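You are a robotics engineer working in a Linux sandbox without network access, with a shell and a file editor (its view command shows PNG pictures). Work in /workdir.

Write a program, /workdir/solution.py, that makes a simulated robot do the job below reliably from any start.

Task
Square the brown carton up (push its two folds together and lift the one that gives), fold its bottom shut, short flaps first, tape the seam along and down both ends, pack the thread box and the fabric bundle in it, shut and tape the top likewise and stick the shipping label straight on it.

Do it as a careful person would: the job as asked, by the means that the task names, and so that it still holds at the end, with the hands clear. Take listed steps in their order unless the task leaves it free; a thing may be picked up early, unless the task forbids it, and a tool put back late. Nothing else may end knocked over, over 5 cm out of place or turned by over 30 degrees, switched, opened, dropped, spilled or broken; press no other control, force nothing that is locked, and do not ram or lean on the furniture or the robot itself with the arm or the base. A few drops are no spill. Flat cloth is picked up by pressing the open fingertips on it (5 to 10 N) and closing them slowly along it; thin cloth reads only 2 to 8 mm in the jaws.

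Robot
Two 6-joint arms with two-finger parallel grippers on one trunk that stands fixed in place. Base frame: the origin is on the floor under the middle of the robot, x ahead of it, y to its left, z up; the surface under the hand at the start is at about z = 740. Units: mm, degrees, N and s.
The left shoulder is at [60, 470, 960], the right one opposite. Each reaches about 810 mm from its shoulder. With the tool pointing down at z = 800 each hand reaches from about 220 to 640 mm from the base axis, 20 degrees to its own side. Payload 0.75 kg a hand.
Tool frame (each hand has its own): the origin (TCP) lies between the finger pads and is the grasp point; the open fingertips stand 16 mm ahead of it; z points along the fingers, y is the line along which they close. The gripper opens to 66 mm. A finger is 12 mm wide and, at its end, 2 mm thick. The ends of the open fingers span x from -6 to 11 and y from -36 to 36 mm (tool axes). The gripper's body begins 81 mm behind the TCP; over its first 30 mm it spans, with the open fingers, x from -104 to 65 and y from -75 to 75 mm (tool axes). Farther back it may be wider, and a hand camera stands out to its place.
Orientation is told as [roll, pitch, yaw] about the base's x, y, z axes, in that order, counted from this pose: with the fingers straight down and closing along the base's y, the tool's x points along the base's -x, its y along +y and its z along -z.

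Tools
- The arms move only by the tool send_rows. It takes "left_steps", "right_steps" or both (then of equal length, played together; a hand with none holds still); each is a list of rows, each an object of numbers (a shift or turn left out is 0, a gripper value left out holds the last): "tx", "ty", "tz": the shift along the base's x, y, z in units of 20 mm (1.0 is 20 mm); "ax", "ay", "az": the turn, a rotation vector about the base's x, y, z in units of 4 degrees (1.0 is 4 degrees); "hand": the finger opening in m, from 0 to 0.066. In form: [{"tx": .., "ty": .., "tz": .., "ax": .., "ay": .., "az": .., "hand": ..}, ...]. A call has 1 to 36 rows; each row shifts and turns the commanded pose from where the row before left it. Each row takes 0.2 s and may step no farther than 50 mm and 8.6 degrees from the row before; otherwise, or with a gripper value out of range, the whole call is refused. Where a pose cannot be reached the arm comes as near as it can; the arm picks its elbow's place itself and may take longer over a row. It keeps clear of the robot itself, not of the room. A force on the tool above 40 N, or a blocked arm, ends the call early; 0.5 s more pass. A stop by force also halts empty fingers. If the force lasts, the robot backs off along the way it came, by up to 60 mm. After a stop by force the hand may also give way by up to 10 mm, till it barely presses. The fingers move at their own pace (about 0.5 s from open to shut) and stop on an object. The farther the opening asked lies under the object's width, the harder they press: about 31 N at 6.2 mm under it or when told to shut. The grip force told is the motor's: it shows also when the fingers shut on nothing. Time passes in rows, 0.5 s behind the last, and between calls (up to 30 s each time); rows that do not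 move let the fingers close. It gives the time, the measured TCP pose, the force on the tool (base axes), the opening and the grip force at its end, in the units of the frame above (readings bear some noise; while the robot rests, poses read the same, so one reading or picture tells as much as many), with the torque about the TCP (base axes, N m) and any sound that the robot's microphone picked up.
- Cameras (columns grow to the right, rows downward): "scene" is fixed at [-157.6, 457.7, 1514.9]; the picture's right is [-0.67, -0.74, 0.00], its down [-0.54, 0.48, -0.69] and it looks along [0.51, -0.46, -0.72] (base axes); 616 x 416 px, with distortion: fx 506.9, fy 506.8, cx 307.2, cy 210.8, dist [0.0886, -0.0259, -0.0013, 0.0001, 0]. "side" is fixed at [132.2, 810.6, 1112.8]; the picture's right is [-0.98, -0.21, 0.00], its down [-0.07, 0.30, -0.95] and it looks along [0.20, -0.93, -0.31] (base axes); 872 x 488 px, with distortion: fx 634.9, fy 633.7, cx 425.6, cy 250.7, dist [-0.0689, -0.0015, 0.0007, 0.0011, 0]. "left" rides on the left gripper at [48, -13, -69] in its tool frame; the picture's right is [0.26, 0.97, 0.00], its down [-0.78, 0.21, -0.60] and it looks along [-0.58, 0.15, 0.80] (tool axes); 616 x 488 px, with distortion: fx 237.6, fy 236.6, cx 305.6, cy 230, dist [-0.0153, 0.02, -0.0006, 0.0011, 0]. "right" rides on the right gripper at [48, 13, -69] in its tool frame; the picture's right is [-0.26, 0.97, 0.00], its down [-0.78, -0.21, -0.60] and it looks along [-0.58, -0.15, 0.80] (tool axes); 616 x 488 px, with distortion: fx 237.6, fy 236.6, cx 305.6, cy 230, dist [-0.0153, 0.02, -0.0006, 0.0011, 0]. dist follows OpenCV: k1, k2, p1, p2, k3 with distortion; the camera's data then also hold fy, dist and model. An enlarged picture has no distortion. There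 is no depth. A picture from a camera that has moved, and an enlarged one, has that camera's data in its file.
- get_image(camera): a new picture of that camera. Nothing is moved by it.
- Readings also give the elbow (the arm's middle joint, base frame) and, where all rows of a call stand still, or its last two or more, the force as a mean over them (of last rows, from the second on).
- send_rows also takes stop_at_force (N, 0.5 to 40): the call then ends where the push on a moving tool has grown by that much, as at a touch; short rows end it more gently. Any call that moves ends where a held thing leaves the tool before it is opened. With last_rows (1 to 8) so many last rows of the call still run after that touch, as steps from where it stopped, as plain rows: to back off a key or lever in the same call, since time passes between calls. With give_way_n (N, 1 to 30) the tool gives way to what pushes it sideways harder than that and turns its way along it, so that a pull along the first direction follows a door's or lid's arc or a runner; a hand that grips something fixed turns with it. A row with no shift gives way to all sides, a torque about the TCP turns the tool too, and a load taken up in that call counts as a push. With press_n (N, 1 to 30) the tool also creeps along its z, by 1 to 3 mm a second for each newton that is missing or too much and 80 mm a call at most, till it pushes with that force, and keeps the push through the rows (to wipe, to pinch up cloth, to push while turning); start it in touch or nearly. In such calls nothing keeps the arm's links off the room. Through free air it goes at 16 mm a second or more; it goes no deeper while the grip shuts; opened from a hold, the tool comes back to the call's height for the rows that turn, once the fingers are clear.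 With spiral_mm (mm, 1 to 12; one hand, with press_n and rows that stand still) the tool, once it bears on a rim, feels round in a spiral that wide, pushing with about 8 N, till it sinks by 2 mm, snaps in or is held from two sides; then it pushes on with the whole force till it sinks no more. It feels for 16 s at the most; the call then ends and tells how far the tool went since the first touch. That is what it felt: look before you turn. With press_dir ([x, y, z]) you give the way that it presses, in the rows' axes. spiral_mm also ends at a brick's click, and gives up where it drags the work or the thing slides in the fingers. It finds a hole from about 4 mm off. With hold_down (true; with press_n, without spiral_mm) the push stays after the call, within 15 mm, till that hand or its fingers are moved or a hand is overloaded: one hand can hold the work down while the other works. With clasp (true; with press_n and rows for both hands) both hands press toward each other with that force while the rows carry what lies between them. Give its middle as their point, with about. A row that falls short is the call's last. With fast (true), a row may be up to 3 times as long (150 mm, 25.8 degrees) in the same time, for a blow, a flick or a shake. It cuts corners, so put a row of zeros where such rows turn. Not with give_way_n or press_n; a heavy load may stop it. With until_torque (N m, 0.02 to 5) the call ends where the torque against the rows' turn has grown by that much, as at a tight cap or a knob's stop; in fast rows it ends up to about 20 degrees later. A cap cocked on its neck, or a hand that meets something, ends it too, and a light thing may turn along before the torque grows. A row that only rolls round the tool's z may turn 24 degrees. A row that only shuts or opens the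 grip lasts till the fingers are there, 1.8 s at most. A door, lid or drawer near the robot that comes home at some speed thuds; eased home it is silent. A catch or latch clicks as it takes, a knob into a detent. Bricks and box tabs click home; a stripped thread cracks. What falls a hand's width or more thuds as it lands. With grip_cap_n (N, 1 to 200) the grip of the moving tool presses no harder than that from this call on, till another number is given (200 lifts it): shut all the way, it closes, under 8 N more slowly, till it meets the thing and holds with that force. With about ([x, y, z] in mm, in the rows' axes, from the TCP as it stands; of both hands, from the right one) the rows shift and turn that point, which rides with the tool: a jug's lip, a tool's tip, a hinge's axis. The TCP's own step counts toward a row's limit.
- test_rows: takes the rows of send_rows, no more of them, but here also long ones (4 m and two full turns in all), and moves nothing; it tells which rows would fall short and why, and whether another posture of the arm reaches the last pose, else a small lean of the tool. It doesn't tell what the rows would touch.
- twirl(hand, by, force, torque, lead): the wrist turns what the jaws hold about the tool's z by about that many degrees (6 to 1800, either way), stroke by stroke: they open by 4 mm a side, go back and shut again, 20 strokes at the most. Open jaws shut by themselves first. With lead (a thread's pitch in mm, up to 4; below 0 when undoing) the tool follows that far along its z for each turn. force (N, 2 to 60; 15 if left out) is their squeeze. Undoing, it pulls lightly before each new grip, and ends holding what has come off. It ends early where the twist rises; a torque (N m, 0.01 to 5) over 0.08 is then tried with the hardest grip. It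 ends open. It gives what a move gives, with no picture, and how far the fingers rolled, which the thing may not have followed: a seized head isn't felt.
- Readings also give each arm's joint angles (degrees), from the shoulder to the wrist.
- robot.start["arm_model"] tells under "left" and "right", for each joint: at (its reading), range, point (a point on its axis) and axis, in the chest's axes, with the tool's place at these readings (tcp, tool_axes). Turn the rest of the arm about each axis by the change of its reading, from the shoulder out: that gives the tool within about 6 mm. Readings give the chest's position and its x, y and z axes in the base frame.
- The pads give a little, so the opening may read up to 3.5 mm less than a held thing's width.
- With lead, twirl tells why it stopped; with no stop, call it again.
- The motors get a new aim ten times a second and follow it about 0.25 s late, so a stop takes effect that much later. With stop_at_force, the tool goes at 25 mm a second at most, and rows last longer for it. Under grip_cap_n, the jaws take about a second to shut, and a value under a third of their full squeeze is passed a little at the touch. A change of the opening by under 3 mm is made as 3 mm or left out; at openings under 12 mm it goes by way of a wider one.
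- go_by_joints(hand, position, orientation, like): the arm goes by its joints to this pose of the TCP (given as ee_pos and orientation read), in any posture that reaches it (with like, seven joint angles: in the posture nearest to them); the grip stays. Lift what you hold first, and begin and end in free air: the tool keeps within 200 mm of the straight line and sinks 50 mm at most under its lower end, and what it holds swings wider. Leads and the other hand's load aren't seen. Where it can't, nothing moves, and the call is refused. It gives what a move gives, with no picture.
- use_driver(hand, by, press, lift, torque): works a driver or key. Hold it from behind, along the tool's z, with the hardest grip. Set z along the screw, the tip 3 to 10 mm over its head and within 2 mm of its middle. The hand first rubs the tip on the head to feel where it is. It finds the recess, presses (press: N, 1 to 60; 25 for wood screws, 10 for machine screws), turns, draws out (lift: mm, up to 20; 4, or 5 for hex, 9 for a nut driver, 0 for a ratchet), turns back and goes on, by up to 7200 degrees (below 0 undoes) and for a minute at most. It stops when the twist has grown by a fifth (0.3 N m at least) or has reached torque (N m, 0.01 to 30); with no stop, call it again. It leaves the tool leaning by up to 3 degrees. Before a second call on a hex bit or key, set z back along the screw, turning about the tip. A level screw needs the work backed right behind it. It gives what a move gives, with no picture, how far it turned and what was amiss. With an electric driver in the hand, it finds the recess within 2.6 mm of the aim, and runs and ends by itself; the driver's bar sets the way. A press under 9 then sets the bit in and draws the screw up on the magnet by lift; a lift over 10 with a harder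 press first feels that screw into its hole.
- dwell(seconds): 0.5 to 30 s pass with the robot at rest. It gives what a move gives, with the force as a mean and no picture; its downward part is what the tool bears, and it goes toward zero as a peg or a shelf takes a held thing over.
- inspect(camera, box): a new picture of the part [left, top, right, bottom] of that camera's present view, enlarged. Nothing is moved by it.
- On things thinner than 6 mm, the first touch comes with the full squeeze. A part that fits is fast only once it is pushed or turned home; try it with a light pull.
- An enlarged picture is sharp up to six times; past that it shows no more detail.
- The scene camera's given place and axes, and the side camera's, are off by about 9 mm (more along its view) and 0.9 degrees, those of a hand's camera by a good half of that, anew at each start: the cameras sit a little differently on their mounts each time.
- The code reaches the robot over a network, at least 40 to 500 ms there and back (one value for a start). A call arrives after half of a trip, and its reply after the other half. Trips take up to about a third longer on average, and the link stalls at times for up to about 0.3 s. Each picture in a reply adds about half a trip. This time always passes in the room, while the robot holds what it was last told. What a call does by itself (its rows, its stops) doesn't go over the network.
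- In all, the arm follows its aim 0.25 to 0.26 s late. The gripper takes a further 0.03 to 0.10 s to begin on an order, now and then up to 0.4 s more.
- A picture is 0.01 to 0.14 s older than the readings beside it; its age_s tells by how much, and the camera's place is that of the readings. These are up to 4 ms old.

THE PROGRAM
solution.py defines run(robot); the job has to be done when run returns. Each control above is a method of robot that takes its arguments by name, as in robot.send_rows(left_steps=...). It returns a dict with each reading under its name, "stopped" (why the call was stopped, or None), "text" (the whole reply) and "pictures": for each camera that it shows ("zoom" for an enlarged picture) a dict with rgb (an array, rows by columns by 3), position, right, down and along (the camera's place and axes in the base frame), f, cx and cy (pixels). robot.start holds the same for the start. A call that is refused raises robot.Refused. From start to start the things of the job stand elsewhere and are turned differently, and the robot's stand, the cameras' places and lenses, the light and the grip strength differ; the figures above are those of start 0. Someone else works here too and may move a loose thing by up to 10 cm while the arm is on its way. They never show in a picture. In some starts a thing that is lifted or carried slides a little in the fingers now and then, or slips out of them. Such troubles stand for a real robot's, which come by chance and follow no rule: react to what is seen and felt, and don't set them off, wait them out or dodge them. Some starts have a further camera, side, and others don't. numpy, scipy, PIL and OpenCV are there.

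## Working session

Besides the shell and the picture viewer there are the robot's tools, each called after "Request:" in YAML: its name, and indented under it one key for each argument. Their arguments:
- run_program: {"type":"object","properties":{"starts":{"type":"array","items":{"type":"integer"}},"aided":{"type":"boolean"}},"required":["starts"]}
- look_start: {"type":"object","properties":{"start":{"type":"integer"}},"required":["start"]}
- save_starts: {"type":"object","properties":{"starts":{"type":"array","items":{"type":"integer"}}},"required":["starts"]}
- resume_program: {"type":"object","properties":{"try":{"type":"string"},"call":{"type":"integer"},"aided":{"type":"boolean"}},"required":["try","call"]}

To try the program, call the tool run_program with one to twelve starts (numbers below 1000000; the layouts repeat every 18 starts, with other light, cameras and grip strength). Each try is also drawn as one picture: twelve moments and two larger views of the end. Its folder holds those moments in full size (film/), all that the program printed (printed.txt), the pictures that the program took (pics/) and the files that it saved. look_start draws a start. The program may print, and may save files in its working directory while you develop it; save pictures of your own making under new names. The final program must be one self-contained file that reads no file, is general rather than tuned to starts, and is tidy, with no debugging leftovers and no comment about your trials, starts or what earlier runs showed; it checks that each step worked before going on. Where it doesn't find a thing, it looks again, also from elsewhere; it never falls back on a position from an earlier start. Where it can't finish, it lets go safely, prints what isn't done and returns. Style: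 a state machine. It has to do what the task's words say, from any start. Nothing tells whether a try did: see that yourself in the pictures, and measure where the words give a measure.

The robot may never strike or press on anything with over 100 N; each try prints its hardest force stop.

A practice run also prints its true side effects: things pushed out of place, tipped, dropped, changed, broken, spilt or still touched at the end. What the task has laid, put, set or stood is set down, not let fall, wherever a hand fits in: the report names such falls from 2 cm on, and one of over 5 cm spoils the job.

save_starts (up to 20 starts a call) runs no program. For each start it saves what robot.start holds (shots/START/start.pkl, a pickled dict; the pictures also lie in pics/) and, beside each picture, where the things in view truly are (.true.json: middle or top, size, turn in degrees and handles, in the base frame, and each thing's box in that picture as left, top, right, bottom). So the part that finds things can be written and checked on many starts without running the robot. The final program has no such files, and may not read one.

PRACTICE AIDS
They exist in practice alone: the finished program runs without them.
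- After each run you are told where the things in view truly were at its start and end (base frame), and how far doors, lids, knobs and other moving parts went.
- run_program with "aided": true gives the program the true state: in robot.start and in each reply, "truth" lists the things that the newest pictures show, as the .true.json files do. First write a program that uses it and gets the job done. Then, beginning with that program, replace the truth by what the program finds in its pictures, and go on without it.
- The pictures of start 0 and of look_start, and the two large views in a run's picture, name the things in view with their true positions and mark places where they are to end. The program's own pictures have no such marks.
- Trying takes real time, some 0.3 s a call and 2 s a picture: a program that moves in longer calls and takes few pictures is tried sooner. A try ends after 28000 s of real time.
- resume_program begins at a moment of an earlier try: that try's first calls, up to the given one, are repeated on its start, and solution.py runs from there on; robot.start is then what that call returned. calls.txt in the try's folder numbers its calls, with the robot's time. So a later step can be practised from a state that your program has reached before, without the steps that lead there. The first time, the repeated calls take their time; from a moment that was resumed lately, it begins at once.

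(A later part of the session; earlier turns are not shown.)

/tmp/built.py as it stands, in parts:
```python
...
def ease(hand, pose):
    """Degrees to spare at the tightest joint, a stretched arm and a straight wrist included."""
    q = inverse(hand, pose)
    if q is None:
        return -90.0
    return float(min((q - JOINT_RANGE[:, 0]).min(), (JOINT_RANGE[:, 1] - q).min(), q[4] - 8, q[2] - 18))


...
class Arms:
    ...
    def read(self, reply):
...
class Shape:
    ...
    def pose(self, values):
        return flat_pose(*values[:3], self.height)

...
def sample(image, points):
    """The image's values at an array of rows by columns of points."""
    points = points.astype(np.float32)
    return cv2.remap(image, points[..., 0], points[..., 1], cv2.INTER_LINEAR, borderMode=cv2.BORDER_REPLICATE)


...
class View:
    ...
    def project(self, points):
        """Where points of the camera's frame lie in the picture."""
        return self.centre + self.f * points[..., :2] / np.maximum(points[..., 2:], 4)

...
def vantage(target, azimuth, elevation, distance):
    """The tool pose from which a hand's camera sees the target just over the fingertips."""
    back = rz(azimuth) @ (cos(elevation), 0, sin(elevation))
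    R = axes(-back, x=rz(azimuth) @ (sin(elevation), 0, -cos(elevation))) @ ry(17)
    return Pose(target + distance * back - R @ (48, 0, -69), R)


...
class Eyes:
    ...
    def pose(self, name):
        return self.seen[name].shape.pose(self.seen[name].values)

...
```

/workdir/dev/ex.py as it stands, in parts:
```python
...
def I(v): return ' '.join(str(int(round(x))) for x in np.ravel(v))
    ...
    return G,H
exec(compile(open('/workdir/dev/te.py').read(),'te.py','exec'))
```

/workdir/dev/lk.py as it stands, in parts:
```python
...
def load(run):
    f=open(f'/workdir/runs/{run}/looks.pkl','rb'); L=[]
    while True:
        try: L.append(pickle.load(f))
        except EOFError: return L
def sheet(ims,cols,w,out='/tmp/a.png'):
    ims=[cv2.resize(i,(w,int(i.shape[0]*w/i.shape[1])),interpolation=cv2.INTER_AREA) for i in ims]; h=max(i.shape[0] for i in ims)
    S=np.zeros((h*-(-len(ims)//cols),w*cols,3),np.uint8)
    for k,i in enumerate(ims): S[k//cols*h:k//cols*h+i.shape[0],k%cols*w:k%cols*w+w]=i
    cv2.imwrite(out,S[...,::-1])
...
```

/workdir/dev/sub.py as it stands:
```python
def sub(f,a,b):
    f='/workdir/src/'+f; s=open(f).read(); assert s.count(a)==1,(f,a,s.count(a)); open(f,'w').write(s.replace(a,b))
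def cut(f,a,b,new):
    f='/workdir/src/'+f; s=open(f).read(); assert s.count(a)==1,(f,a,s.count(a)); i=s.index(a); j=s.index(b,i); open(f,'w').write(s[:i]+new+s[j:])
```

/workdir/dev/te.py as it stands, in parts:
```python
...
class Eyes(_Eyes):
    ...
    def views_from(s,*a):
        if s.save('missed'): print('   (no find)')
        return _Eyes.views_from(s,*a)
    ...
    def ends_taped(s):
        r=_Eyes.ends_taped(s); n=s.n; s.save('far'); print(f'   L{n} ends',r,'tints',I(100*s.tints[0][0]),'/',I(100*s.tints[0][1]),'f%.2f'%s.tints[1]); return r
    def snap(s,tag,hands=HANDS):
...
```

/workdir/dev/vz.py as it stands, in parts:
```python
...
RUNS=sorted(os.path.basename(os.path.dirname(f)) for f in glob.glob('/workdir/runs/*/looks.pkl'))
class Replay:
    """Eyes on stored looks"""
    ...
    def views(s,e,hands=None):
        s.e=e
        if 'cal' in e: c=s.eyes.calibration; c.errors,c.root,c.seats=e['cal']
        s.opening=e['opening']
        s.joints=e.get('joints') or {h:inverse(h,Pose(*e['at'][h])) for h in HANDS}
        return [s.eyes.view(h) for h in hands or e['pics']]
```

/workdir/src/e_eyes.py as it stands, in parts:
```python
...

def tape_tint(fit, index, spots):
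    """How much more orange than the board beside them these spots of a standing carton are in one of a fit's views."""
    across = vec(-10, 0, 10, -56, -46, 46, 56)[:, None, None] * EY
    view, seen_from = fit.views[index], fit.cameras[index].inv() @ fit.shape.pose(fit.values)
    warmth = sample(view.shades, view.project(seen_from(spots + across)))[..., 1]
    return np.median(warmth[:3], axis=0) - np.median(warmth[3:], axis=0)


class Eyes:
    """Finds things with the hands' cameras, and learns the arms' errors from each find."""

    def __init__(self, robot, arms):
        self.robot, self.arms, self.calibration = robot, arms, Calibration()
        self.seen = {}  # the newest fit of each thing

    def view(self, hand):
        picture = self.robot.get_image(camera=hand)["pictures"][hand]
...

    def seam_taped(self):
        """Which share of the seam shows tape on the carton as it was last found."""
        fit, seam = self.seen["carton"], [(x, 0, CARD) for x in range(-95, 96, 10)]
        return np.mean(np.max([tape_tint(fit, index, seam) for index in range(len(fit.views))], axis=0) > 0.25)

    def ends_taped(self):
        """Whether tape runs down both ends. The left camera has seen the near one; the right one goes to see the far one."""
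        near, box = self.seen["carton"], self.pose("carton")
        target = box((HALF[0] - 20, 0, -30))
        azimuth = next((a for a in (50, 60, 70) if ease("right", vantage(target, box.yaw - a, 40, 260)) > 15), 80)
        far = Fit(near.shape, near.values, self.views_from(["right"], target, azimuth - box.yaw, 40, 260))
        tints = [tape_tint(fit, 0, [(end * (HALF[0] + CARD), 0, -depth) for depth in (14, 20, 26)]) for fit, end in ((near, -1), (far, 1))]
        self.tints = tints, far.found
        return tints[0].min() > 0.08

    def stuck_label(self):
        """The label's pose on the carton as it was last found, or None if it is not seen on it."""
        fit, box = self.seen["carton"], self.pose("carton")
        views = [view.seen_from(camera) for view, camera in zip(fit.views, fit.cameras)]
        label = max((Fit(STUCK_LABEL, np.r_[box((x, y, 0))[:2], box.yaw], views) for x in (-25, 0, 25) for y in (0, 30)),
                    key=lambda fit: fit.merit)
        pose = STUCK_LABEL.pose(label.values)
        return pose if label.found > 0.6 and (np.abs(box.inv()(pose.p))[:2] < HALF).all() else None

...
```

```bash
cd /workdir; cat dev/vz.py | head -40; cat dev/lk.py; cat dev/fin.py
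```

```text
"""offline vision helpers"""
exec(open('/workdir/dev/ex.py').read())
from lk import load,sheet
def draw(view,faces,camera=None,col=(0,255,0),im=None,text=''):
    im=view.rgb.copy() if im is None else im
    _,p,n,o=view.edges((camera or view.camera).inv()(faces))
    for q,k in zip(p,o): cv2.circle(im,tuple(np.round(q*16).astype(int)),14,col if k else tuple(min(255,c+110) for c in col),-1,cv2.LINE_AA,4)
    if text: cv2.putText(im,text,(5,20),0,0.6,(255,255,0),2)
    return im
def drawfit(f,text=''): return [draw(v,f.shape.faces(f.values),c,text=text) for v,c in zip(f.views,f.cameras)]
def startpic(s): return pickle.load(open(f'/workdir/shots/{s}/start.pkl','rb'))
RUNS=sorted(os.path.basename(os.path.dirname(f)) for f in glob.glob('/workdir/runs/*/looks.pkl'))
class Replay:
    """Eyes on stored looks"""
    def __init__(s): s.opening={}; s.joints={}; s.eyes=_Eyes(s,s)
    def get_image(s,camera): return {'pictures':s.e['pics']}
    def correct(s,*a): pass
    def views(s,e,hands=None):
        s.e=e
        if 'cal' in e: c=s.eyes.calibration; c.errors,c.root,c.seats=e['cal']
        s.opening=e['opening']
        s.joints=e.get('joints') or {h:inverse(h,Pose(*e['at'][h])) for h in HANDS}
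        return [s.eyes.view(h) for h in hands or e['pics']]
"""lk.py cols width run:index:hand ...  or  lk.py run  (list)"""
import sys,pickle,cv2,numpy as np
def load(run):
    f=open(f'/workdir/runs/{run}/looks.pkl','rb'); L=[]
    while True:
        try: L.append(pickle.load(f))
        except EOFError: return L
def sheet(ims,cols,w,out='/tmp/a.png'):
    ims=[cv2.resize(i,(w,int(i.shape[0]*w/i.shape[1])),interpolation=cv2.INTER_AREA) for i in ims]; h=max(i.shape[0] for i in ims)
    S=np.zeros((h*-(-len(ims)//cols),w*cols,3),np.uint8)
    for k,i in enumerate(ims): S[k//cols*h:k//cols*h+i.shape[0],k%cols*w:k%cols*w+w]=i
    cv2.imwrite(out,S[...,::-1])
if __name__=='__main__':
    if len(sys.argv)==2: print(' '.join(f"{i}:{e['state'][:9]}/{e['tag']}" for i,e in enumerate(load(sys.argv[1]))))
    else:
        ims=[]
        for a in sys.argv[3:]:
            r,i,h=a.split(':'); e=load(r)[int(i)]
            for k in e['pics']:
                if k[0] in h: im=np.array(e['pics'][k]['rgb']).copy(); cv2.putText(im,f"{r[4:]} {i} {e['tag']} {k[0]}",(5,20),0,0.7,(255,255,0),2); ims.append(im)
        sheet(ims,int(sys.argv[1]),int(sys.argv[2]))
"""fin.py cols w pattern : the carton as seen after each taping and at the end (left cam unless r)"""
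exec(open('/workdir/dev/vz.py').read())
ims=[]; which=sys.argv[4] if len(sys.argv)>4 else 'bte'; hand=sys.argv[5] if len(sys.argv)>5 else 'left'
for d in sorted(glob.glob('/workdir/runs/'+sys.argv[3])):
    r=os.path.basename(d); L=load(r); pick=[]
    after=[i for i,e in enumerate(L) if e['tag']=='carton' and i and L[i-1]['state'].startswith('tape_near')]
    for i in after:
        k=L[i]['seen']['carton'][0]
        if k[0] in which: pick.append(i)
    if 'e' in which: pick.append(len(L)-1)
    for i in pick:
        e=L[i]
        if hand not in e['pics']: continue
        v=Replay().views(e,[hand])[0]; k,val=e['seen']['carton']; c=v.project(v.camera.inv()(STANCES[k].pose(val)((0,0,-35)))).astype(int)
        im=cv2.getRectSubPix(v.rgb,(200,160),(float(c[0]),float(c[1]))); im=cv2.resize(im,None,fx=3,fy=3,interpolation=cv2.INTER_CUBIC)
        im=np.clip(im*(200/np.percentile(im,97)),0,255).astype(np.uint8); cv2.putText(im,f'{r} {i} {k}',(5,25),0,0.9,(255,255,0),2); ims.append(im)
sheet(ims,int(sys.argv[1]),int(sys.argv[2]))
```

```bash
cd /workdir; cat > dev/far.py <<'E'
exec(open('/workdir/dev/vz.py').read())
ims=[]
for d in sorted(glob.glob('/workdir/runs/'+sys.argv[1])):
    r=os.path.basename(d); L=load(r)
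    for i,e in enumerate(L):
        if e['tag']!='far': continue
        v=Replay().views(e,['right'])[0]; k,val=e['seen']['carton']; f=Fit(STANCES[k],val,[v])
        c=v.project(f.cameras[0].inv()(STANCES[k].pose(f.values)((80,0,-30))))
        im=cv2.getRectSubPix(v.rgb,(220,180),(float(c[0]),float(c[1]))); im=cv2.resize(im,None,fx=3,fy=3,interpolation=cv2.INTER_CUBIC)
        im=np.clip(im*(200/np.percentile(im,97)),0,255).astype(np.uint8); cv2.putText(im,f'{r[4:]} {k}',(5,25),0,0.9,(255,255,0),2); ims.append(im)
        across=vec(-10,0,10,-56,-46,46,56)[:,None,None]*EY; spots=[(108.5,0,-d) for d in (14,20,26,32,38,44,50,60,70,80)]
        sh=sample(v.shades,v.project((f.cameras[0].inv()@f.shape.pose(f.values))(spots+across)))
        df=np.median(sh[:3],axis=0)-np.median(sh[3:],axis=0)
        print(r[4:],k[0],'L',I(100*df[:,0]),'| W',I(100*df[:,1]),'| R',I(100*df[:,2]))
sheet(ims,4,330)
E
python3 dev/far.py '088_*'
```

```text
start29 b L 13 16 16 19 19 19 20 5 5 2 | W 13 10 8 5 4 2 3 3 0 0 | R 10 10 9 8 8 8 7 3 1 0
start29 t L 8 9 9 10 12 7 4 3 1 0 | W 13 11 11 9 7 13 16 18 19 20 | R 10 10 10 9 9 11 11 13 13 13
start30 b L 4 5 6 6 9 8 9 4 0 1 | W 16 14 11 9 6 7 5 3 0 1 | R 11 11 10 10 9 9 9 4 0 0
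start30 t L 5 6 5 4 6 6 4 5 6 7 | W 19 19 17 17 16 14 16 14 9 5 | R 12 12 12 12 11 11 11 11 9 8
start31 b L 18 20 20 19 20 19 20 12 1 4 | W -5 -7 -7 -7 -7 -7 -6 -4 1 1 | R 5 5 4 4 4 4 4 2 0 0
start31 t L 15 15 15 15 15 16 9 8 7 7 | W 2 2 1 0 0 0 7 11 10 8 | R 7 6 7 5 6 5 9 10 10 9
start33 b L 10 14 14 13 9 0 3 -1 0 1 | W 2 2 0 -1 0 1 -1 2 0 2 | R 6 7 6 7 5 1 1 -1 0 1
start33 t L 5 10 7 8 8 8 5 11 13 15 | W 14 9 11 10 7 9 9 8 4 1 | R 9 9 10 10 8 9 10 8 6 6
start34 b L 7 8 10 10 10 12 9 6 1 1 | W 4 4 1 1 2 -1 4 2 1 2 | R 7 8 7 7 6 7 7 3 0 1
start34 t L 1 1 4 3 4 5 7 11 10 14 | W 15 14 12 13 9 7 11 6 5 2 | R 11 11 11 11 7 7 10 9 8 5
start36 b L 6 6 9 10 11 13 11 6 -2 -1 | W 13 11 9 6 5 2 3 3 0 1 | R 11 10 9 8 9 6 7 4 1 1
start36 t L 9 6 10 9 11 8 7 12 8 8 | W 12 13 9 8 7 11 12 6 4 4 | R 10 10 8 10 8 9 9 8 8 7
```

View /tmp/a.png

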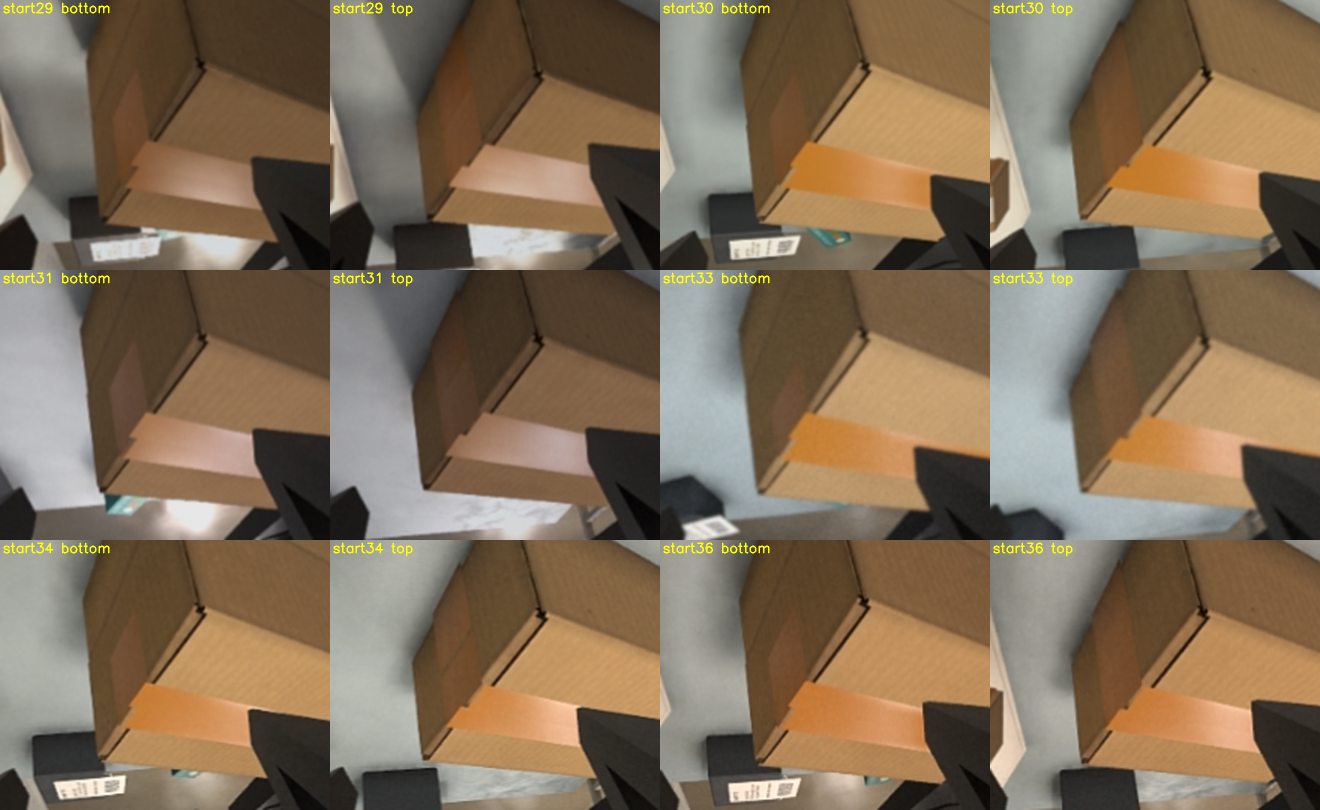

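```bash
cd /workdir; cat > /tmp/n.py <<'E'
exec(open('/workdir/dev/vz.py').read())
for d in sorted(glob.glob('/workdir/runs/08[48]_*')):
    r=os.path.basename(d); L=load(r); out=[]
    for i,e in enumerate(L):
        if not(e['tag']=='carton' and i and L[i-1]['state'].startswith(('tape_near','line_up')) and 'left' in e['pics']): continue
        vs=Replay().views(e,list(HANDS)); k,val=e['seen']['carton']; f=Fit(STANCES[k],val,vs)
        across=vec(-10,0,10,-56,-46,46,56)[:,None,None]*EY
        def ex(j,spots):
            sh=sample(vs[j].shades,vs[j].project((f.cameras[j].inv()@f.shape.pose(f.values))(spots+across))); return np.median(sh[:3],axis=0)-np.median(sh[3:],axis=0)
        df=ex(0,[(-108.5,0,-d) for d in (14,20,26)]); seam=[(x,0,CARD) for x in range(-95,96,10)]
        s=np.max([ex(j,seam) for j in (0,1)],axis=0); s2=np.max([ex(j,seam)@(1/3,0,1) for j in (0,1)],axis=0)
        out.append(f"{k[0]} near {I(100*df.mean(0))} -> {100*(df@(1/3,0,1)).min():.0f} seam W{100*np.sort(s[:,1])[1]:.0f} new {100*np.sort(s2)[1]:.0f}/{100*np.sort(s2)[-5]:.0f}")
    print(r[4:],' | '.join(out[:4]))
E
python3 /tmp/n.py
```

```text
start20 b near -8 36 15 -> 12 seam W78 new 11/32 | t near 2 17 11 -> 11 seam W77 new 11/12
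start22 b near -26 75 21 -> 13 seam W76 new 11/32 | t near -6 34 15 -> 12 seam W76 new 11/12
start26 b near -1 1 1 -> 0 seam W-1 new 1/2 | b near -21 69 20 -> 13 seam W74 new 11/13 | t near 4 0 0 -> 1 seam W74 new 12/13
start27 b near -20 56 19 -> 12 seam W69 new 12/12 | t near -17 48 18 -> 12 seam W70 new 11/13
start28 b near -1 1 0 -> -0 seam W-1 new 0/6 | b near -27 75 22 -> 13 seam W63 new 11/13 | t near -21 54 19 -> 11 seam W68 new 12/13
start36 b near 0 0 0 -> -0 seam W-1 new -0/4 | b near 0 0 0 -> -0 seam W-0 new -1/3 | b near 0 0 0 -> -0 seam W-1 new -0/4 | b near 1 0 0 -> -0 seam W0 new 0/4
start29 b near -25 72 21 -> 12 seam W75 new 11/12 | t near -18 54 18 -> 12 seam W78 new 11/12
start30 b near -1 21 12 -> 11 seam W79 new 11/13 | t near -11 38 16 -> 12 seam W77 new 11/11
start31 b near -25 70 20 -> 11 seam W75 new 12/13 | t near -14 43 17 -> 12 seam W75 new 11/12
start33 b near -10 44 16 -> 13 seam W77 new 10/13 | t near -5 27 13 -> 11 seam W74 new 11/12
start34 b near -12 49 18 -> 13 seam W76 new 12/15 | t near -9 34 15 -> 12 seam W76 new 11/12
start36 b near -2 28 14 -> 12 seam W76 new 11/13 | t near -9 35 15 -> 12 seam W76 new 11/12
```

```bash
cd /workdir; for s in 30 31 33 36; do echo "--- $s"; awk '/== stand_tube/{exit} {print}' runs/088_start$s/log.txt | grep -v "approached\|pressed\|dragged" | awk '/== square_up/{exit} {print}' | cut -c1-135; done
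```

```text
--- 30
== look_at_carton # 0 t 0
   L0 lying 413 22 2 2 f0.98/197 | T 411 19 3 2
   L1 label 479 275 -4 f0.84/27 | T 485 275 0
== place_flat # 6 t 10
   L2 lying 413 21 2 2 f0.93/146 | T 411 19 3 2
== look_at_carton # 14 t 26
   L3 lying 377 22 0 1 f0.98/212 | T 374 20 1 2
== snap_open # 18 t 32
   L4 lying 376 20 0 2 f0.85/126 | T 374 20 1 2
  down#28 | l tip 377 138 744 lead -1 2 0 F -7 7 10 g0 | r tip 395 -254 755 lead -1 0 0 F 1 0 9 g36
  in#37 | l tip 378 99 749 lead -2 0 -4 F -10 13 7 g0 | r tip 391 -255 754 lead 2 1 1 F 2 1 8 g36
  snap#38 | l tip 370 83 753 lead 5 16 -9 F -2 3 -4 g0 | r tip 388 -234 772 lead 6 -19 -6 F 0 -1 -8 g36
  35#39 | l tip 376 90 752 lead -1 8 -8 F 7 -8 -5 g0 | r tip 390 -220 842 lead 3 -7 -1 F -1 -1 -8 g36
  70#40 | l tip 372 97 746 lead 4 2 -2 F 8 -8 -5 g0 | r tip 390 -166 891 lead 4 -6 -3 F -10 -7 0 g36
== look_at_carton # 42 t 73
   L5 lying 377 -13 1 2 f0.98/206 | T 373 -13 1 2
== place_flat # 45 t 77
   L6 lying 375 -12 1 2 f0.92/139 | T 373 -13 1 2
== look_at_carton # 54 t 96
   L7 lying 374 18 1 2 f0.98/210 | T 370 19 2 2
== snap_open # 57 t 100
   L8 lying 372 18 1 2 f0.87/121 | T 370 19 2 2
  down#66 | l tip 366 139 744 lead 3 0 0 F -7 8 12 g0 | r tip 397 -254 750 lead -1 0 0 F -2 0 10 g36
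  in#71 | l tip 372 112 748 lead -2 0 -3 F -10 18 10 g0 | r tip 396 -257 749 lead 1 2 1 F -2 -1 11 g35
  snap#72 | l tip 363 95 751 lead 7 17 -7 F 0 2 -4 g0 | r tip 389 -229 768 lead 7 -24 -6 F -1 -1 -8 g36
  35#73 | l tip 366 105 747 lead 4 6 -3 F 2 -3 9 g0 | r tip 393 -219 837 lead 2 -8 -1 F -1 0 -8 g36
  70#74 | l tip 366 109 745 lead 4 3 0 F 7 -6 -5 g0 | r tip 391 -165 886 lead 3 -7 -3 F -10 -8 -1 g36
== look_at_carton # 76 t 135
   L9 lying 373 -4 2 2 f0.98/203 | T 368 -4 3 2
== place_flat # 79 t 140
   L10 lying 371 -4 2 2 f0.89/137 | T 368 -4 3 2
== look_at_carton # 88 t 158
   L11 lying 376 18 0 2 f0.98/210 | T 371 20 1 2
== snap_open # 91 t 162
   L12 lying 373 19 0 2 f0.88/116 | T 371 20 1 2
  down#100 | l tip 371 138 743 lead 2 1 0 F -1 2 12 g0 | r tip 392 -254 755 lead 0 -3 0 F -2 -1 9 g36
  in#109 | l tip 373 99 746 lead 0 0 -2 F -10 14 6 g0 | r tip 389 -256 755 lead 3 -1 1 F -2 0 11 g36
  snap#110 | l tip 364 77 749 lead 9 21 -5 F 2 -1 -6 g0 | r tip 384 -229 774 lead 7 -27 -7 F 0 0 -8 g36
  35#111 | l tip 366 92 743 lead 7 6 0 F -4 0 5 g0 | r tip 390 -222 842 lead 2 -7 -1 F 0 0 -9 g36
  70#112 | l tip 367 93 745 lead 6 5 0 F 9 -10 -5 g0 | r tip 389 -168 891 lead 3 -7 -2 F -9 -7 -1 g36
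== look_at_carton # 114 t 202
   L13 lying 373 -32 3 2 f0.98/198 | T 368 -30 3 2
== place_flat # 117 t 207
   L14 lying 371 -31 3 2 f0.92/146 | T 368 -30 3 2
== look_at_carton # 124 t 224
   L15 lying 374 19 1 2 f0.98/208 | T 368 21 2 2
== snap_open # 127 t 228
   L16 lying 371 19 1 2 f0.86/114 | T 368 21 2 2
  down#137 | l tip 365 139 743 lead 3 0 0 F -3 5 12 g0 | r tip 394 -252 749 lead 2 -2 0 F -1 0 10 g35
  in#141 | l tip 369 119 743 lead 0 0 1 F -8 13 3 g0 | r tip 392 -253 748 lead 4 -1 1 F 1 1 11 g35
  snap#142 | l tip 369 118 743 lead 0 0 0 F 2 16 -3 g0 | r tip 391 -252 758 lead 4 -2 2 F 0 -19 -8 g34
  35#143 | l tip 369 120 743 lead 0 -2 0 F -1 6 -4 g0 | r tip 393 -225 833 lead 2 -2 1 F 0 -5 -7 g35
  70#144 | l tip 368 118 744 lead 1 1 0 F 9 -4 -2 g0 | r tip 390 -169 883 lead 3 -3 -1 F -9 -10 0 g36
== look_at_carton # 146 t 263
   L17 lying 376 7 2 20 f0.98/203 | T 369 9 2 20
--- 31
== look_at_carton # 0 t 0
   L0 lying 446 38 -1 2 f0.98/206 | T 445 40 0 2
   L1 label 679 230 1 f0.78/18 | T 684 237 2
== place_flat # 8 t 10
   L2 lying 445 41 -1 2 f0.93/133 | T 445 40 0 2
== look_at_carton # 17 t 26
   L3 lying 435 25 0 2 f0.98/224 | T 435 24 0 2
== snap_open # 20 t 30
  !! 23 ['stopped in row 2 (right hand): the force on the tool passed its limit at 40 N (the reading']
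   L4 lying 435 28 0 2 f0.85/162 | T 435 24 0 2
  down#32 | l tip 434 149 743 lead 1 0 0 F -3 4 10 g0 | r tip 453 -243 756 lead 0 -3 0 F -1 1 10 g35
  in#38 | l tip 437 122 743 lead -1 0 0 F -9 12 6 g0 | r tip 449 -246 753 lead 4 0 3 F -2 0 10 g35
  snap#39 | l tip 426 105 745 lead 9 16 -2 F 3 -1 -6 g0 | r tip 445 -220 770 lead 8 -26 -5 F 0 0 -8 g36
  35#40 | l tip 431 117 743 lead 5 5 0 F 13 -11 -5 g0 | r tip 449 -209 840 lead 4 -10 -1 F 0 0 -7 g36
  70#41 | l tip 431 118 745 lead 4 4 -1 F 7 -5 -3 g0 | r tip 448 -156 888 lead 5 -8 -1 F -11 -7 -1 g36
== look_at_carton # 43 t 64
   L5 lying 432 -3 3 2 f0.98/218 | T 432 -5 3 2
== place_flat # 46 t 68
   L6 lying 431 -3 3 2 f0.94/134 | T 432 -5 3 2
== look_at_carton # 55 t 84
   L7 lying 432 18 1 2 f0.98/225 | T 432 17 1 2
== snap_open # 58 t 88
   L8 lying 432 21 1 2 f0.78/180 | T 432 17 1 2
  down#69 | l tip 430 144 743 lead 0 -2 0 F -4 4 12 g0 | r tip 458 -247 751 lead -2 -5 0 F -5 0 8 g35
  in#74 | l tip 432 119 743 lead -2 0 1 F -13 14 5 g0 | r tip 453 -251 749 lead 3 -1 3 F 1 2 9 g36
  snap#75 | l tip 433 120 743 lead -2 -1 -1 F -4 23 -3 g0 | r tip 453 -247 761 lead 2 -4 0 F 0 -24 -6 g35
  35#76 | l tip 433 121 743 lead -2 -2 0 F -6 11 8 g0 | r tip 453 -221 836 lead 2 -4 -1 F 0 -6 -7 g36
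  70#77 | l tip 431 119 744 lead 0 0 0 F 13 -5 -4 g0 | r tip 451 -164 884 lead 3 -6 -1 F -11 -9 0 g36
== look_at_carton # 79 t 120
   L9 lying 433 9 1 20 f0.97/223 | T 432 9 1 20
--- 33
== look_at_carton # 0 t 0
   L0 lying 443 50 -27 1 f0.98/203 | T 432 51 -27 2
   (no find)
   L2 label 606 296 18 f0.78/31 | T 607 291 19
== place_flat # 9 t 14
   L3 lying 441 50 -27 2 f0.94/158 | T 432 51 -27 2
== look_at_carton # 17 t 30
   L4 lying 433 28 -1 1 f0.98/225 | T 422 27 -1 2
== snap_open # 22 t 37
  !! 24 ['stopped in row 3 (right hand): the force on the tool passed its limit at 46 N (the reading']
   L5 lying 431 26 -1 2 f0.83/104 | T 422 27 -1 2
  !! 30 ['stopped in row 2 (right hand): the force on the tool passed its limit at 41 N (the reading']
  down#31 | l tip 436 143 772 lead 0 0 0 F -5 2 0 g0 | r tip 453 -243 785 lead -1 0 0 F -6 -2 0 g36
snap_open: did not feel the folds
  trouble#40 | l tip 439 104 784 lead -4 2 -12 F -10 9 2 g0 | r tip 452 -245 784 lead 0 2 1 F -2 0 0 g36
   L6 snap trouble
      T 422 27 -1 2
== start_over # 43 t 62
== look_at_carton # 46 t 69
   L7 lying 435 27 -1 1 f0.98/225 | T 422 27 -1 2
== snap_open # 49 t 72
   L8 lying 431 25 -1 2 f0.75/123 | T 422 27 -1 2
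  down#62 | l tip 433 145 743 lead 1 0 0 F -1 4 12 g0 | r tip 446 -247 746 lead 0 -1 0 F -1 -1 12 g35
  in#66 | l tip 435 124 744 lead -1 0 0 F -10 13 3 g0 | r tip 445 -247 746 lead 1 -1 0 F 1 2 10 g36
  snap#67 | l tip 435 125 743 lead -2 -1 0 F -1 22 -3 g0 | r tip 443 -245 758 lead 3 -3 0 F 3 -23 -8 g35
  35#68 | l tip 435 126 743 lead -2 -2 0 F -10 15 9 g0 | r tip 444 -217 834 lead 2 -4 -2 F 1 -4 -7 g36
  70#69 | l tip 433 124 744 lead 1 1 0 F 11 -5 -2 g0 | r tip 444 -161 884 lead 3 -6 -4 F -11 -10 0 g36
== look_at_carton # 71 t 111
   L9 lying 436 17 -1 20 f0.97/225 | T 422 17 -1 20
--- 36
== look_at_carton # 0 t 0
   L0 lying 353 6 1 2 f0.97/193 | T 345 10 0 2
   L1 label 505 281 0 f0.83/25 | T 485 275 0
== place_flat # 8 t 14
   L2 lying 348 7 0 2 f0.90/124 | T 345 10 0 2
== look_at_carton # 15 t 30
   L3 lying 398 20 0 2 f0.98/212 | T 391 24 0 2
== snap_open # 18 t 35
   L4 lying 396 22 0 2 f0.90/121 | T 391 24 0 2
  down#30 | l tip 395 139 743 lead 0 3 0 F -1 3 14 g0 | r tip 414 -251 748 lead 2 -1 0 F -4 0 10 g35
  in#36 | l tip 399 115 748 lead -3 0 -4 F -11 15 8 g0 | r tip 413 -253 747 lead 3 0 1 F -3 0 13 g35
  snap#37 | l tip 391 97 754 lead 4 17 -10 F 2 -2 -2 g0 | r tip 406 -232 764 lead 9 -19 -5 F -1 -1 -6 g36
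  35#38 | l tip 395 105 753 lead 1 9 -10 F -3 2 -2 g0 | r tip 411 -219 834 lead 4 -7 -1 F -2 -1 -8 g36
  70#39 | l tip 394 108 752 lead 2 7 -7 F 6 -6 3 g0 | r tip 410 -163 882 lead 5 -8 -1 F -10 -7 -1 g36
== look_at_carton # 41 t 80
   L5 lying 398 34 -1 2 f0.97/195 | T 390 40 -2 2
== snap_open # 45 t 86
   L6 lying 394 37 -1 2 f0.85/124 | T 390 40 -2 2
  down#57 | l tip 396 158 744 lead 1 -1 0 F -2 7 14 g0 | r tip 405 -236 746 lead 2 0 0 F -4 -4 12 g35
  in#61 | l tip 397 133 748 lead -1 0 -3 F -10 15 10 g0 | r tip 404 -236 746 lead 2 0 0 F -2 -3 12 g35
  snap#62 | l tip 391 114 754 lead 6 18 -10 F -1 4 -1 g0 | r tip 398 -216 763 lead 8 -20 -5 F -3 -4 -8 g35
  35#63 | l tip 393 117 752 lead 3 15 -8 F -4 -2 12 g0 | r tip 403 -202 834 lead 5 -8 -2 F -1 -2 -8 g36
  70#64 | l tip 393 122 753 lead 3 11 -8 F 8 -9 2 g0 | r tip 404 -147 882 lead 5 -8 -3 F -10 -8 -1 g36
== look_at_carton # 66 t 129
   L7 lying 397 60 -3 2 f0.98/201 | T 389 66 -3 2
== place_flat # 70 t 135
   L8 lying 395 62 -3 2 f0.88/130 | T 389 66 -3 2
== look_at_carton # 78 t 154
   L9 lying 398 20 0 2 f0.98/199 | T 391 27 -1 2
== snap_open # 82 t 160
   L10 lying 396 23 0 2 f0.88/128 | T 391 27 -1 2
  down#94 | l tip 398 143 743 lead -2 1 0 F -3 4 18 g0 | r tip 413 -250 750 lead -2 -2 0 F -4 -3 6 g36
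  in#99 | l tip 401 118 748 lead -5 0 -4 F -9 15 8 g0 | r tip 409 -253 748 lead 3 1 2 F 4 0 7 g35
  snap#100 | l tip 391 92 755 lead 6 25 -11 F 1 1 -3 g0 | r tip 402 -224 769 lead 10 -28 -8 F -1 -1 -8 g36
  35#101 | l tip 394 104 752 lead 3 14 -8 F -1 -4 13 g0 | r tip 407 -217 836 lead 5 -8 -1 F -2 -2 -7 g36
  70#102 | l tip 395 106 753 lead 2 13 -8 F 5 -8 0 g0 | r tip 407 -162 884 lead 5 -8 -2 F -11 -8 -2 g36
== look_at_carton # 104 t 205
   L11 lying 400 46 -2 2 f0.98/200 | T 392 53 -2 2
== place_flat # 108 t 211
   L12 lying 397 49 -3 3 f0.89/132 | T 392 53 -2 2
== look_at_carton # 118 t 233
   L13 lying 398 23 1 2 f0.97/194 | T 390 29 1 2
== snap_open # 122 t 239
   L14 lying 396 25 1 2 f0.88/131 | T 390 29 1 2
  down#132 | l tip 393 145 743 lead 1 0 0 F -1 2 11 g0 | r tip 419 -247 746 lead -1 -2 0 F -9 -8 15 g34
  in#135 | l tip 395 127 744 lead -1 0 0 F -9 11 4 g0 | r tip 418 -247 746 lead 0 -2 0 F 2 -1 14 g35
  snap#136 | l tip 395 127 744 lead -1 0 0 F 4 13 -1 g0 | r tip 416 -244 757 lead 2 -4 1 F 7 -18 -6 g34
  35#137 | l tip 395 128 744 lead -1 -1 -1 F 1 4 -4 g0 | r tip 414 -217 831 lead 3 -4 2 F -2 -7 -7 g35
  70#138 | l tip 394 128 745 lead 0 -1 -1 F 9 -2 -1 g0 | r tip 413 -162 880 lead 4 -4 0 F -12 -10 0 g35
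== look_at_carton # 140 t 277
   L15 lying 397 15 0 21 f0.97/203 | T 389 20 0 21
```

```bash
cd /workdir; python3 - <<'E'
exec(open('/workdir/dev/sub.py').read())
cut('e_eyes.py','def tape_tint(fit, index, spots):','class Eyes:','''def shows_tape(fit, index, spots):
    """Which of these spots of a standing carton are redder, for their brightness, than the board beside them in a fit's view."""
    across = vec(-10, 0, 10, -56, -46, 46, 56)[:, None, None] * EY
    view, seen_from = fit.views[index], fit.cameras[index].inv() @ fit.shape.pose(fit.values)
    tint = sample(view.shades, view.project(seen_from(spots + across))) @ (1 / 3, 0, 1)
    return np.median(tint[:3], axis=0) - np.median(tint[3:], axis=0) > 0.06


''')
cut('e_eyes.py','    def seam_taped(self):','    def stuck_label(self):','''    def seam_taped(self):
        """Which share of the seam shows tape on the carton as it was last found."""
        fit, seam = self.seen["carton"], [(x, 0, CARD) for x in range(-95, 96, 10)]
        return np.any([shows_tape(fit, index, seam) for index in range(len(fit.views))], axis=0).mean()

    def ends_taped(self):
        """Whether tape runs down both ends. The left camera has seen the near one; the right one goes to see the far one."""
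        near, box = self.seen["carton"], self.pose("carton")
        target = box((HALF[0] - 20, 0, -30))
        azimuth = next((a for a in (50, 60, 70) if ease("right", vantage(target, box.yaw - a, 40, 260)) > 15), 80)
        far = Fit(near.shape, near.values, self.views_from(["right"], target, azimuth - box.yaw, 40, 260))
        return all(shows_tape(fit, 0, [(end * (HALF[0] + CARD), 0, -depth) for depth in (16, 22, 28)]).mean() > 0.5
                   for fit, end in ((near, -1), (far, 1)))

''')
s=open('dev/te.py').read()
s=s.replace("""print(f'   L{n} ends',r,'tints',I(100*s.tints[0][0]),'/',I(100*s.tints[0][1]),'f%.2f'%s.tints[1])""","print(f'   L{n} ends',r)")
open('dev/te.py','w').write(s)
E
python3 - <<'E'
exec(open('/workdir/dev/vz.py').read())
for run,rng in (('088_start31',range(19,33)),('088_start33',range(21,34)),('088_start29',range(50,58))):
  C=xl.load('/workdir/runs/'+run); print(run)
  for i in rng:
    n,kw,o=C[i]
    if n!='send_rows': continue
    T={t['name']:t for t in o.get('truth',[])}; g=T.get('red tape gun')
    print(i,len(kw.get('right_steps') or kw.get('left_steps')),'L',I(o['left_ee_pos']),I(o['left_ft_force']),'R',I(o['right_ee_pos']),I(o['right_orientation']),'F',I(o['right_ft_force']),'g',o['right_grip_width'],g and (I(g['centre']),g['yaw']),(o['stopped'] or '')[:200],o.get('heard') or '')
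E
python3 dev/lk.py 2 600 088_start31:4:r 088_start33:5:r 088_start33:6:r 088_start30:4:r
```

```text
088_start31
21 16 L 439 146 784 3 -3 5 R 458 -253 798 7 -19 64 F -2 0 18 g 64.9 ('486 -336 772', 7.0)  
22 2 L 439 146 784 2 -2 4 R 459 -253 797 7 -19 64 F -5 -1 33 g 64.3 ('486 -336 772', 7.0)  
23 2 L 438 147 784 -5 2 0 R 458 -253 798 6 -19 64 F -6 0 2 g 65.3 ('487 -336 772', 6.0) stopped in row 2 (right hand): the force on the tool passed its limit at 40 N (the readings are from after the stop); the commanded pose is now the measured one 
26 3 L 442 145 797 13 -10 -5 R 459 -252 792 7 -18 64 F -10 -4 2 g 35.7 ('488 -343 769', 6.0)  
27 2 L 438 148 786 2 -2 5 R 453 -254 782 8 -17 63 F 2 1 4 g 35.7 ('488 -343 769', 6.0)  
28 2 L 437 149 770 3 -2 4 R 454 -251 769 8 -17 64 F -2 1 8 g 35.3 ('489 -344 769', 5.0)  
29 1 L 438 149 767 3 -2 6 R 454 -250 768 8 -18 64 F -2 1 11 g 34.9 ('489 -344 769', 4.0)  
30 1 L 437 149 764 3 -2 5 R 454 -250 768 8 -18 64 F -1 2 11 g 34.9 ('490 -344 769', 4.0)  
31 1 L 436 150 760 -2 0 6 R 454 -250 768 8 -18 64 F -1 2 12 g 35.1 ('490 -344 769', 4.0)  
32 1 L 436 150 760 -3 4 10 R 454 -250 768 8 -18 64 F -1 1 10 g 35.1 ('490 -344 769', 4.0)  
088_start33
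23 15 L 429 154 780 3 -2 5 R 452 -246 810 7 -20 67 F -6 -3 33 g 64.7 ('456 -316 772', 1.0)  
24 3 L 429 155 779 -4 4 0 R 452 -246 810 7 -20 66 F -3 -1 4 g 65.5 ('457 -315 772', 1.0) stopped in row 3 (right hand): the force on the tool passed its limit at 46 N (the readings are from after the stop); the commanded pose is now the measured one 
27 3 L 426 150 781 3 -1 -5 R 446 -248 803 8 -19 66 F 2 2 11 g 35.7 ('458 -323 772', 9.0)  
28 2 L 426 149 781 3 -1 -5 R 445 -247 800 8 -19 67 F 0 2 24 g 35.5 ('458 -323 772', 9.0)  
29 2 L 426 149 782 3 -2 -6 R 445 -247 800 8 -19 67 F -6 1 36 g 35.7 ('458 -323 772', 9.0)  
30 2 L 427 148 782 -2 2 -1 R 445 -246 799 8 -19 67 F -4 0 0 g 35.7 ('458 -323 772', 9.0) stopped in row 2 (right hand): the force on the tool passed its limit at 41 N (the readings are from after the stop); the commanded pose is now the measured one 
31 1 L 427 147 782 -5 2 0 R 446 -246 799 8 -19 67 F -6 -2 0 g 35.7 ('459 -324 772', 8.0)  
32 5 L 428 140 794 -7 7 4 R 445 -248 799 8 -19 67 F -1 0 0 g 35.7 ('460 -330 769', 8.0)  
33 1 L 430 136 794 -10 8 3 R 445 -248 799 8 -19 67 F -1 0 0 g 35.7 ('460 -330 769', 8.0)  
088_start29
50 3 L 384 146 780 11 -9 -6 R 364 -210 823 19 2 -3 F 10 5 -4 g 65.6 None  
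51 4 L 384 146 756 -7 7 5 R 364 -209 808 20 2 -2 F 3 1 6 g 65.6 None  
52 1 L 383 145 753 -8 6 5 R 364 -209 808 20 2 -2 F 1 1 5 g 65.6 None  
53 1 L 384 145 752 -9 9 10 R 364 -209 808 20 2 -2 F 0 2 5 g 65.6 None  
54 1 L 384 144 752 -8 9 14 R 364 -209 808 19 2 -2 F 1 1 4 g 65.6 None  
55 4 L 382 140 753 -8 8 5 R 364 -209 807 19 2 -2 F -1 1 4 g 65.6 None  
56 17 L 375 44 747 1 1 -1 R 367 -191 903 19 1 -3 F 4 1 4 g 65.6 None stopped in row 15 (left hand): the force on the tool passed its limit at 40 N (the readings are from after the stop); the commanded pose is now the measured one 
```

View /tmp/a.png

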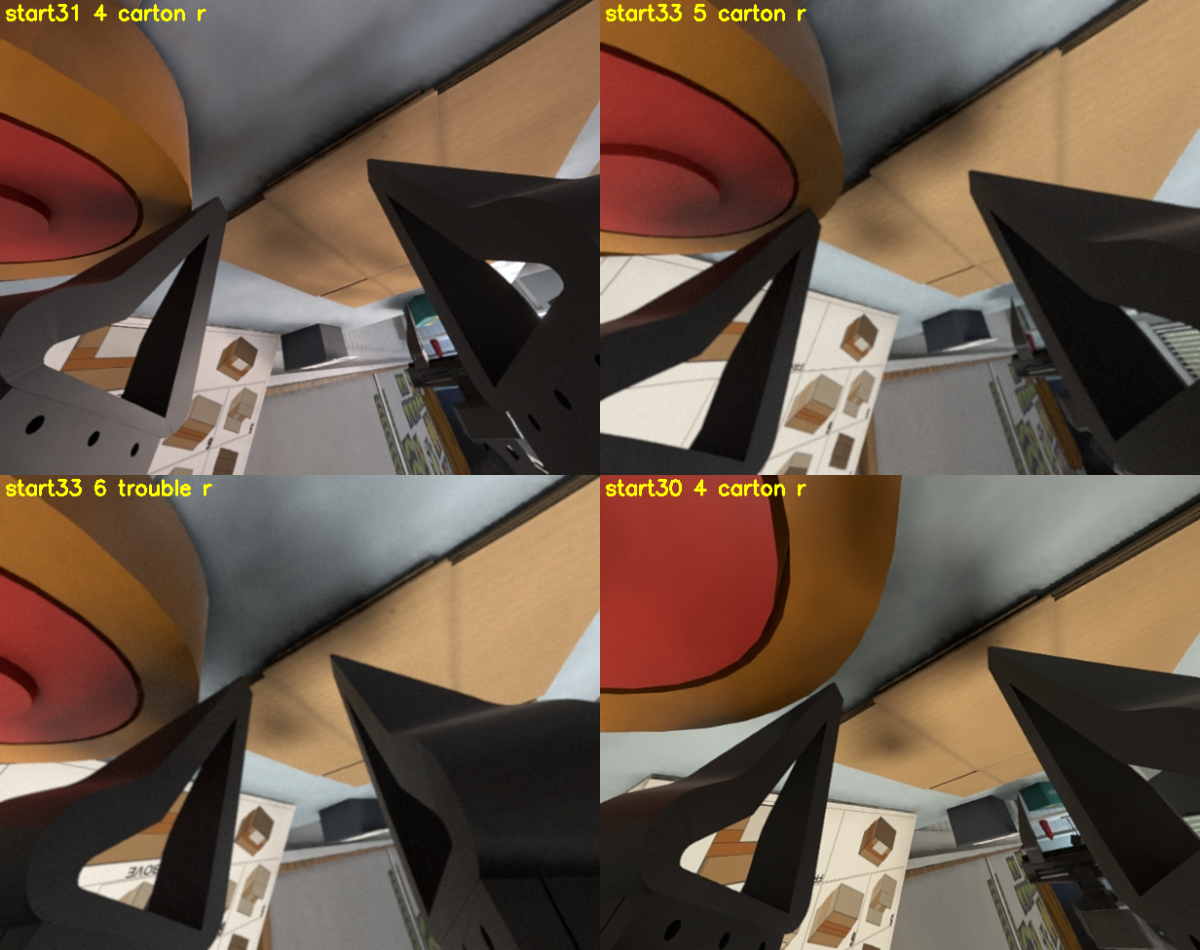

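```bash
cd /workdir; cat dev/hand.py; python3 - <<'E'
import glob,json,re
for s in range(18):
    T={}
    for f in glob.glob(f'/workdir/shots/{s}/**/*.true.json',recursive=True):
        d=json.load(open(f)); d=d if isinstance(d,list) else d.get('things',d)
        for t in d: T[t['name']]=t
    g=lambda n: (lambda t:(round((t.get('centre') or t.get('middle'))[0]),round((t.get('centre') or t.get('middle'))[1]),round(t.get('yaw',t.get('turn',0)))))(T[n]) if n in T else None
    print(s,'gun',g('red tape gun'),'label',g('shipping label'),'feeder',g('label feeder'),'tb',g('thread box'),'bundle',g('fabric bundle'),'carton',g('brown carton'))
E
```

```text
"""rough hand model + offline clearance checks (dev)"""
def hand_boxes(h,w=66):
    s=-SIDE[h]
    P=[block((-28,-75,-106),(25,75,-84)), block((-25,-28,-200),(25,28,-105)), block((-104,-22,-128),(-62,22,-81)), block((-65,-8,-135),(-20,8,-110)),
       block((44,s*13-9,-84),(65,s*13+9,-64)), block((20,-6,-110),(56,6,-80))]
    for k in(1,-1):
        P.append(np.array([(x,k*(w/2+y),z) for x,y,z in[(-4,0,16),(4,0,16),(-4,2,16),(4,2,16),(-14,0,-45),(18,0,-45),(-14,28,-45),(18,28,-45)]]))
        P.append(block((-14,min(k*w/2,k*(w/2+28)),-86),(18,max(k*w/2,k*(w/2+28)),-45)))
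    return P
def hand_points(h,w=66,fingers=True):
    out=[]
    for P in hand_boxes(h,w)[:None if fingers else 6]:
        for i in range(8):
            for j in range(i+1,8):
                n=max(2,int(np.linalg.norm(P[i]-P[j])/12)); out.append(np.linspace(P[i],P[j],n))
    return np.vstack(out)
def box_dist(pts,F,lo,hi):
    q=F.inv()(pts); d=np.maximum(np.array(lo)-q,q-np.array(hi)); return (np.linalg.norm(np.maximum(d,0),axis=1)+np.minimum(d.max(1),0)).min()
def panels(H,a=0,b=0,near=0,far=0):
    """H: long hinge level frame"""
    return {'Awall':(H,(-108,-78.5,-101),(108,-75,0)),'Bwall':(H,(-108,75,-101),(108,78.5,0)),'nwall':(H,(-108.5,-75,-101),(-105,75,-3)),'fwall':(H,(105,-75,-101),(108.5,75,-3)),
     'A':(H@Pose((0,-75,0),rx(-a)),(-102,-3.5,0),(102,0,76)),'B':(H@Pose((0,75,0),rx(b)),(-102,0,0),(102,3.5,76)),
     'n':(H@Pose((-105,0,-4),ry(near)),(-3.5,-72,0),(0,72,77)),'f':(H@Pose((105,0,-4),ry(-far)),(0,-72,0),(3.5,72,77))}
def clear(h,pose,things,w=66,fingers=False,below=12):
    pts=pose(hand_points(h,w,fingers)); return {n:int(d) for n,t in things.items() if (d:=box_dist(pts,*t))<below}
def hands_apart(L,R,wl=66,wr=66):
    from scipy.spatial import cKDTree
    return int(cKDTree(L(hand_points('left',wl))).query(R(hand_points('right',wr)))[0].min())
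def qrange(h,poses):
    q=[inverse(h,p) for p in poses]
    if any(a is None for a in q): return 'OUT '+''.join('x' if a is None else '.' for a in q)
    q=np.degrees(np.unwrap(np.radians(np.array(q)),axis=0))
    return f'sh<{q[:,1].max():.0f} el>{q[:,2].min():.0f} q4 {q[:,3].min():.0f}..{q[:,3].max():.0f} q5 {q[:,4].min():.0f}..{q[:,4].max():.0f} q6 {q[:,5].min():.0f}..{q[:,5].max():.0f}'
def gunparts(G): return {'handle':(G,(-153,-27,-16),(-23,-7,16)),'roll':(G,(-17,-44,-24),(89,63,24)),'plate':(G,(-30,-62,-29),(153,30,25))}
def arm_points(h,pose):
    q=inverse(h,pose); u,f,l=links(h,q); e=shoulder(h)+u@UPPER_ARM; w=e+f[:,0]*FOREARM
    return np.vstack([np.linspace(e,w,12),np.linspace(w,pose((0,0,-110)),5)])
0 gun (374, -366, 10) label (485, 275, -90) feeder (511, 275, -90) tb (261, 295, -78) bundle (465, -490, 2) carton (345, 10, -90)
1 gun None label (647, 343, -94) feeder None tb (454, 324, 162) bundle (552, -442, -10) carton (485, -9, -106)
2 gun None label (485, 263, -56) feeder (507, 278, -56) tb (337, 265, -45) bundle (489, -447, 2) carton (448, 53, -91)
3 gun (473, -332, -14) label (605, 284, -114) feeder None tb (416, 289, -97) bundle (650, -484, 5) carton (362, -12, -86)
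4 gun (452, -366, 9) label (614, 278, -100) feeder (639, 274, -100) tb (401, 275, -87) bundle (572, -504, 0) carton (479, -21, -91)
5 gun (453, -343, 15) label (677, 245, -60) feeder None tb (403, 295, -28) bundle (568, -511, -1) carton (397, 39, -74)
6 gun None label (690, 297, -93) feeder None tb (564, 232, -7) bundle (538, -492, 11) carton (474, 30, -80)
7 gun None label (639, 310, -102) feeder (664, 305, -102) tb (398, 299, -66) bundle (520, -457, -173) carton (472, 78, -89)
8 gun (474, -366, 10) label (585, 275, -90) feeder None tb (351, 240, 161) bundle (565, -490, 2) carton (445, 10, -90)
9 gun (374, -366, 10) label (485, 275, -90) feeder (511, 275, -90) tb (341, 289, -83) bundle (465, -490, 2) carton (390, 3, -111)
10 gun (474, -366, 10) label (585, 275, -90) feeder (611, 275, -90) tb (379, 229, 172) bundle (565, -490, 2) carton (445, 10, -90)
11 gun (374, -366, 10) label (485, 275, -90) feeder (511, 275, -90) tb (363, 278, -160) bundle (465, -490, 2) carton None
12 gun None label (485, 275, -90) feeder (511, 275, -90) tb (359, 307, -58) bundle (584, -406, -94) carton (411, 19, -87)
13 gun None label (684, 237, -88) feeder None tb (456, 277, -112) bundle (491, -500, -10) carton (445, 40, -90)
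14 gun (470, -341, 11) label (662, 246, -72) feeder (687, 254, -72) tb (523, 310, -128) bundle (493, -507, 6) carton (379, 52, -75)
15 gun None label (607, 291, -71) feeder None tb (324, 261, -130) bundle (543, -447, 0) carton (432, 51, -117)
16 gun (424, -366, 10) label (535, 275, -90) feeder None tb (334, 281, -111) bundle (534, -509, 7) carton (395, 10, -90)
17 gun None label (585, 275, -90) feeder (611, 275, -90) tb (356, 289, 165) bundle (565, -490, 2) carton (445, 10, -90)
```

```bash
cd /workdir; python3 - <<'E'
exec(open('/workdir/dev/vz.py').read())
G={}
for r in RUNS:
    l=int(r.split('start')[1])%18
    if l in G: continue
    try: L=load(r)
    except Exception: continue
    for e in L[:40]:
        t=e['truth'].get('red tape gun')
        if t: G[l]=(*t['centre'][:2],t['yaw']); break
print({k:tuple(round(x) for x in G[k]) for k in sorted(G)})
E
grep -l "" runs/0[0-7]*_start{1,2,6,7,12,13,15,17}/printed.txt 2>/dev/null | head -3
```

```text
{0: (374, -366, 10), 1: (596, -310, 0), 2: (429, -340, 0), 3: (473, -332, -14), 4: (452, -366, 9), 5: (453, -343, 15), 6: (554, -371, 2), 7: (582, -319, -1), 8: (474, -366, 10), 9: (374, -366, 10), 10: (474, -366, 10), 11: (374, -366, 10), 12: (374, -366, 10), 13: (486, -335, 11), 14: (470, -341, 11), 15: (457, -315, 1), 16: (424, -366, 10), 17: (474, -366, 10)}
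```

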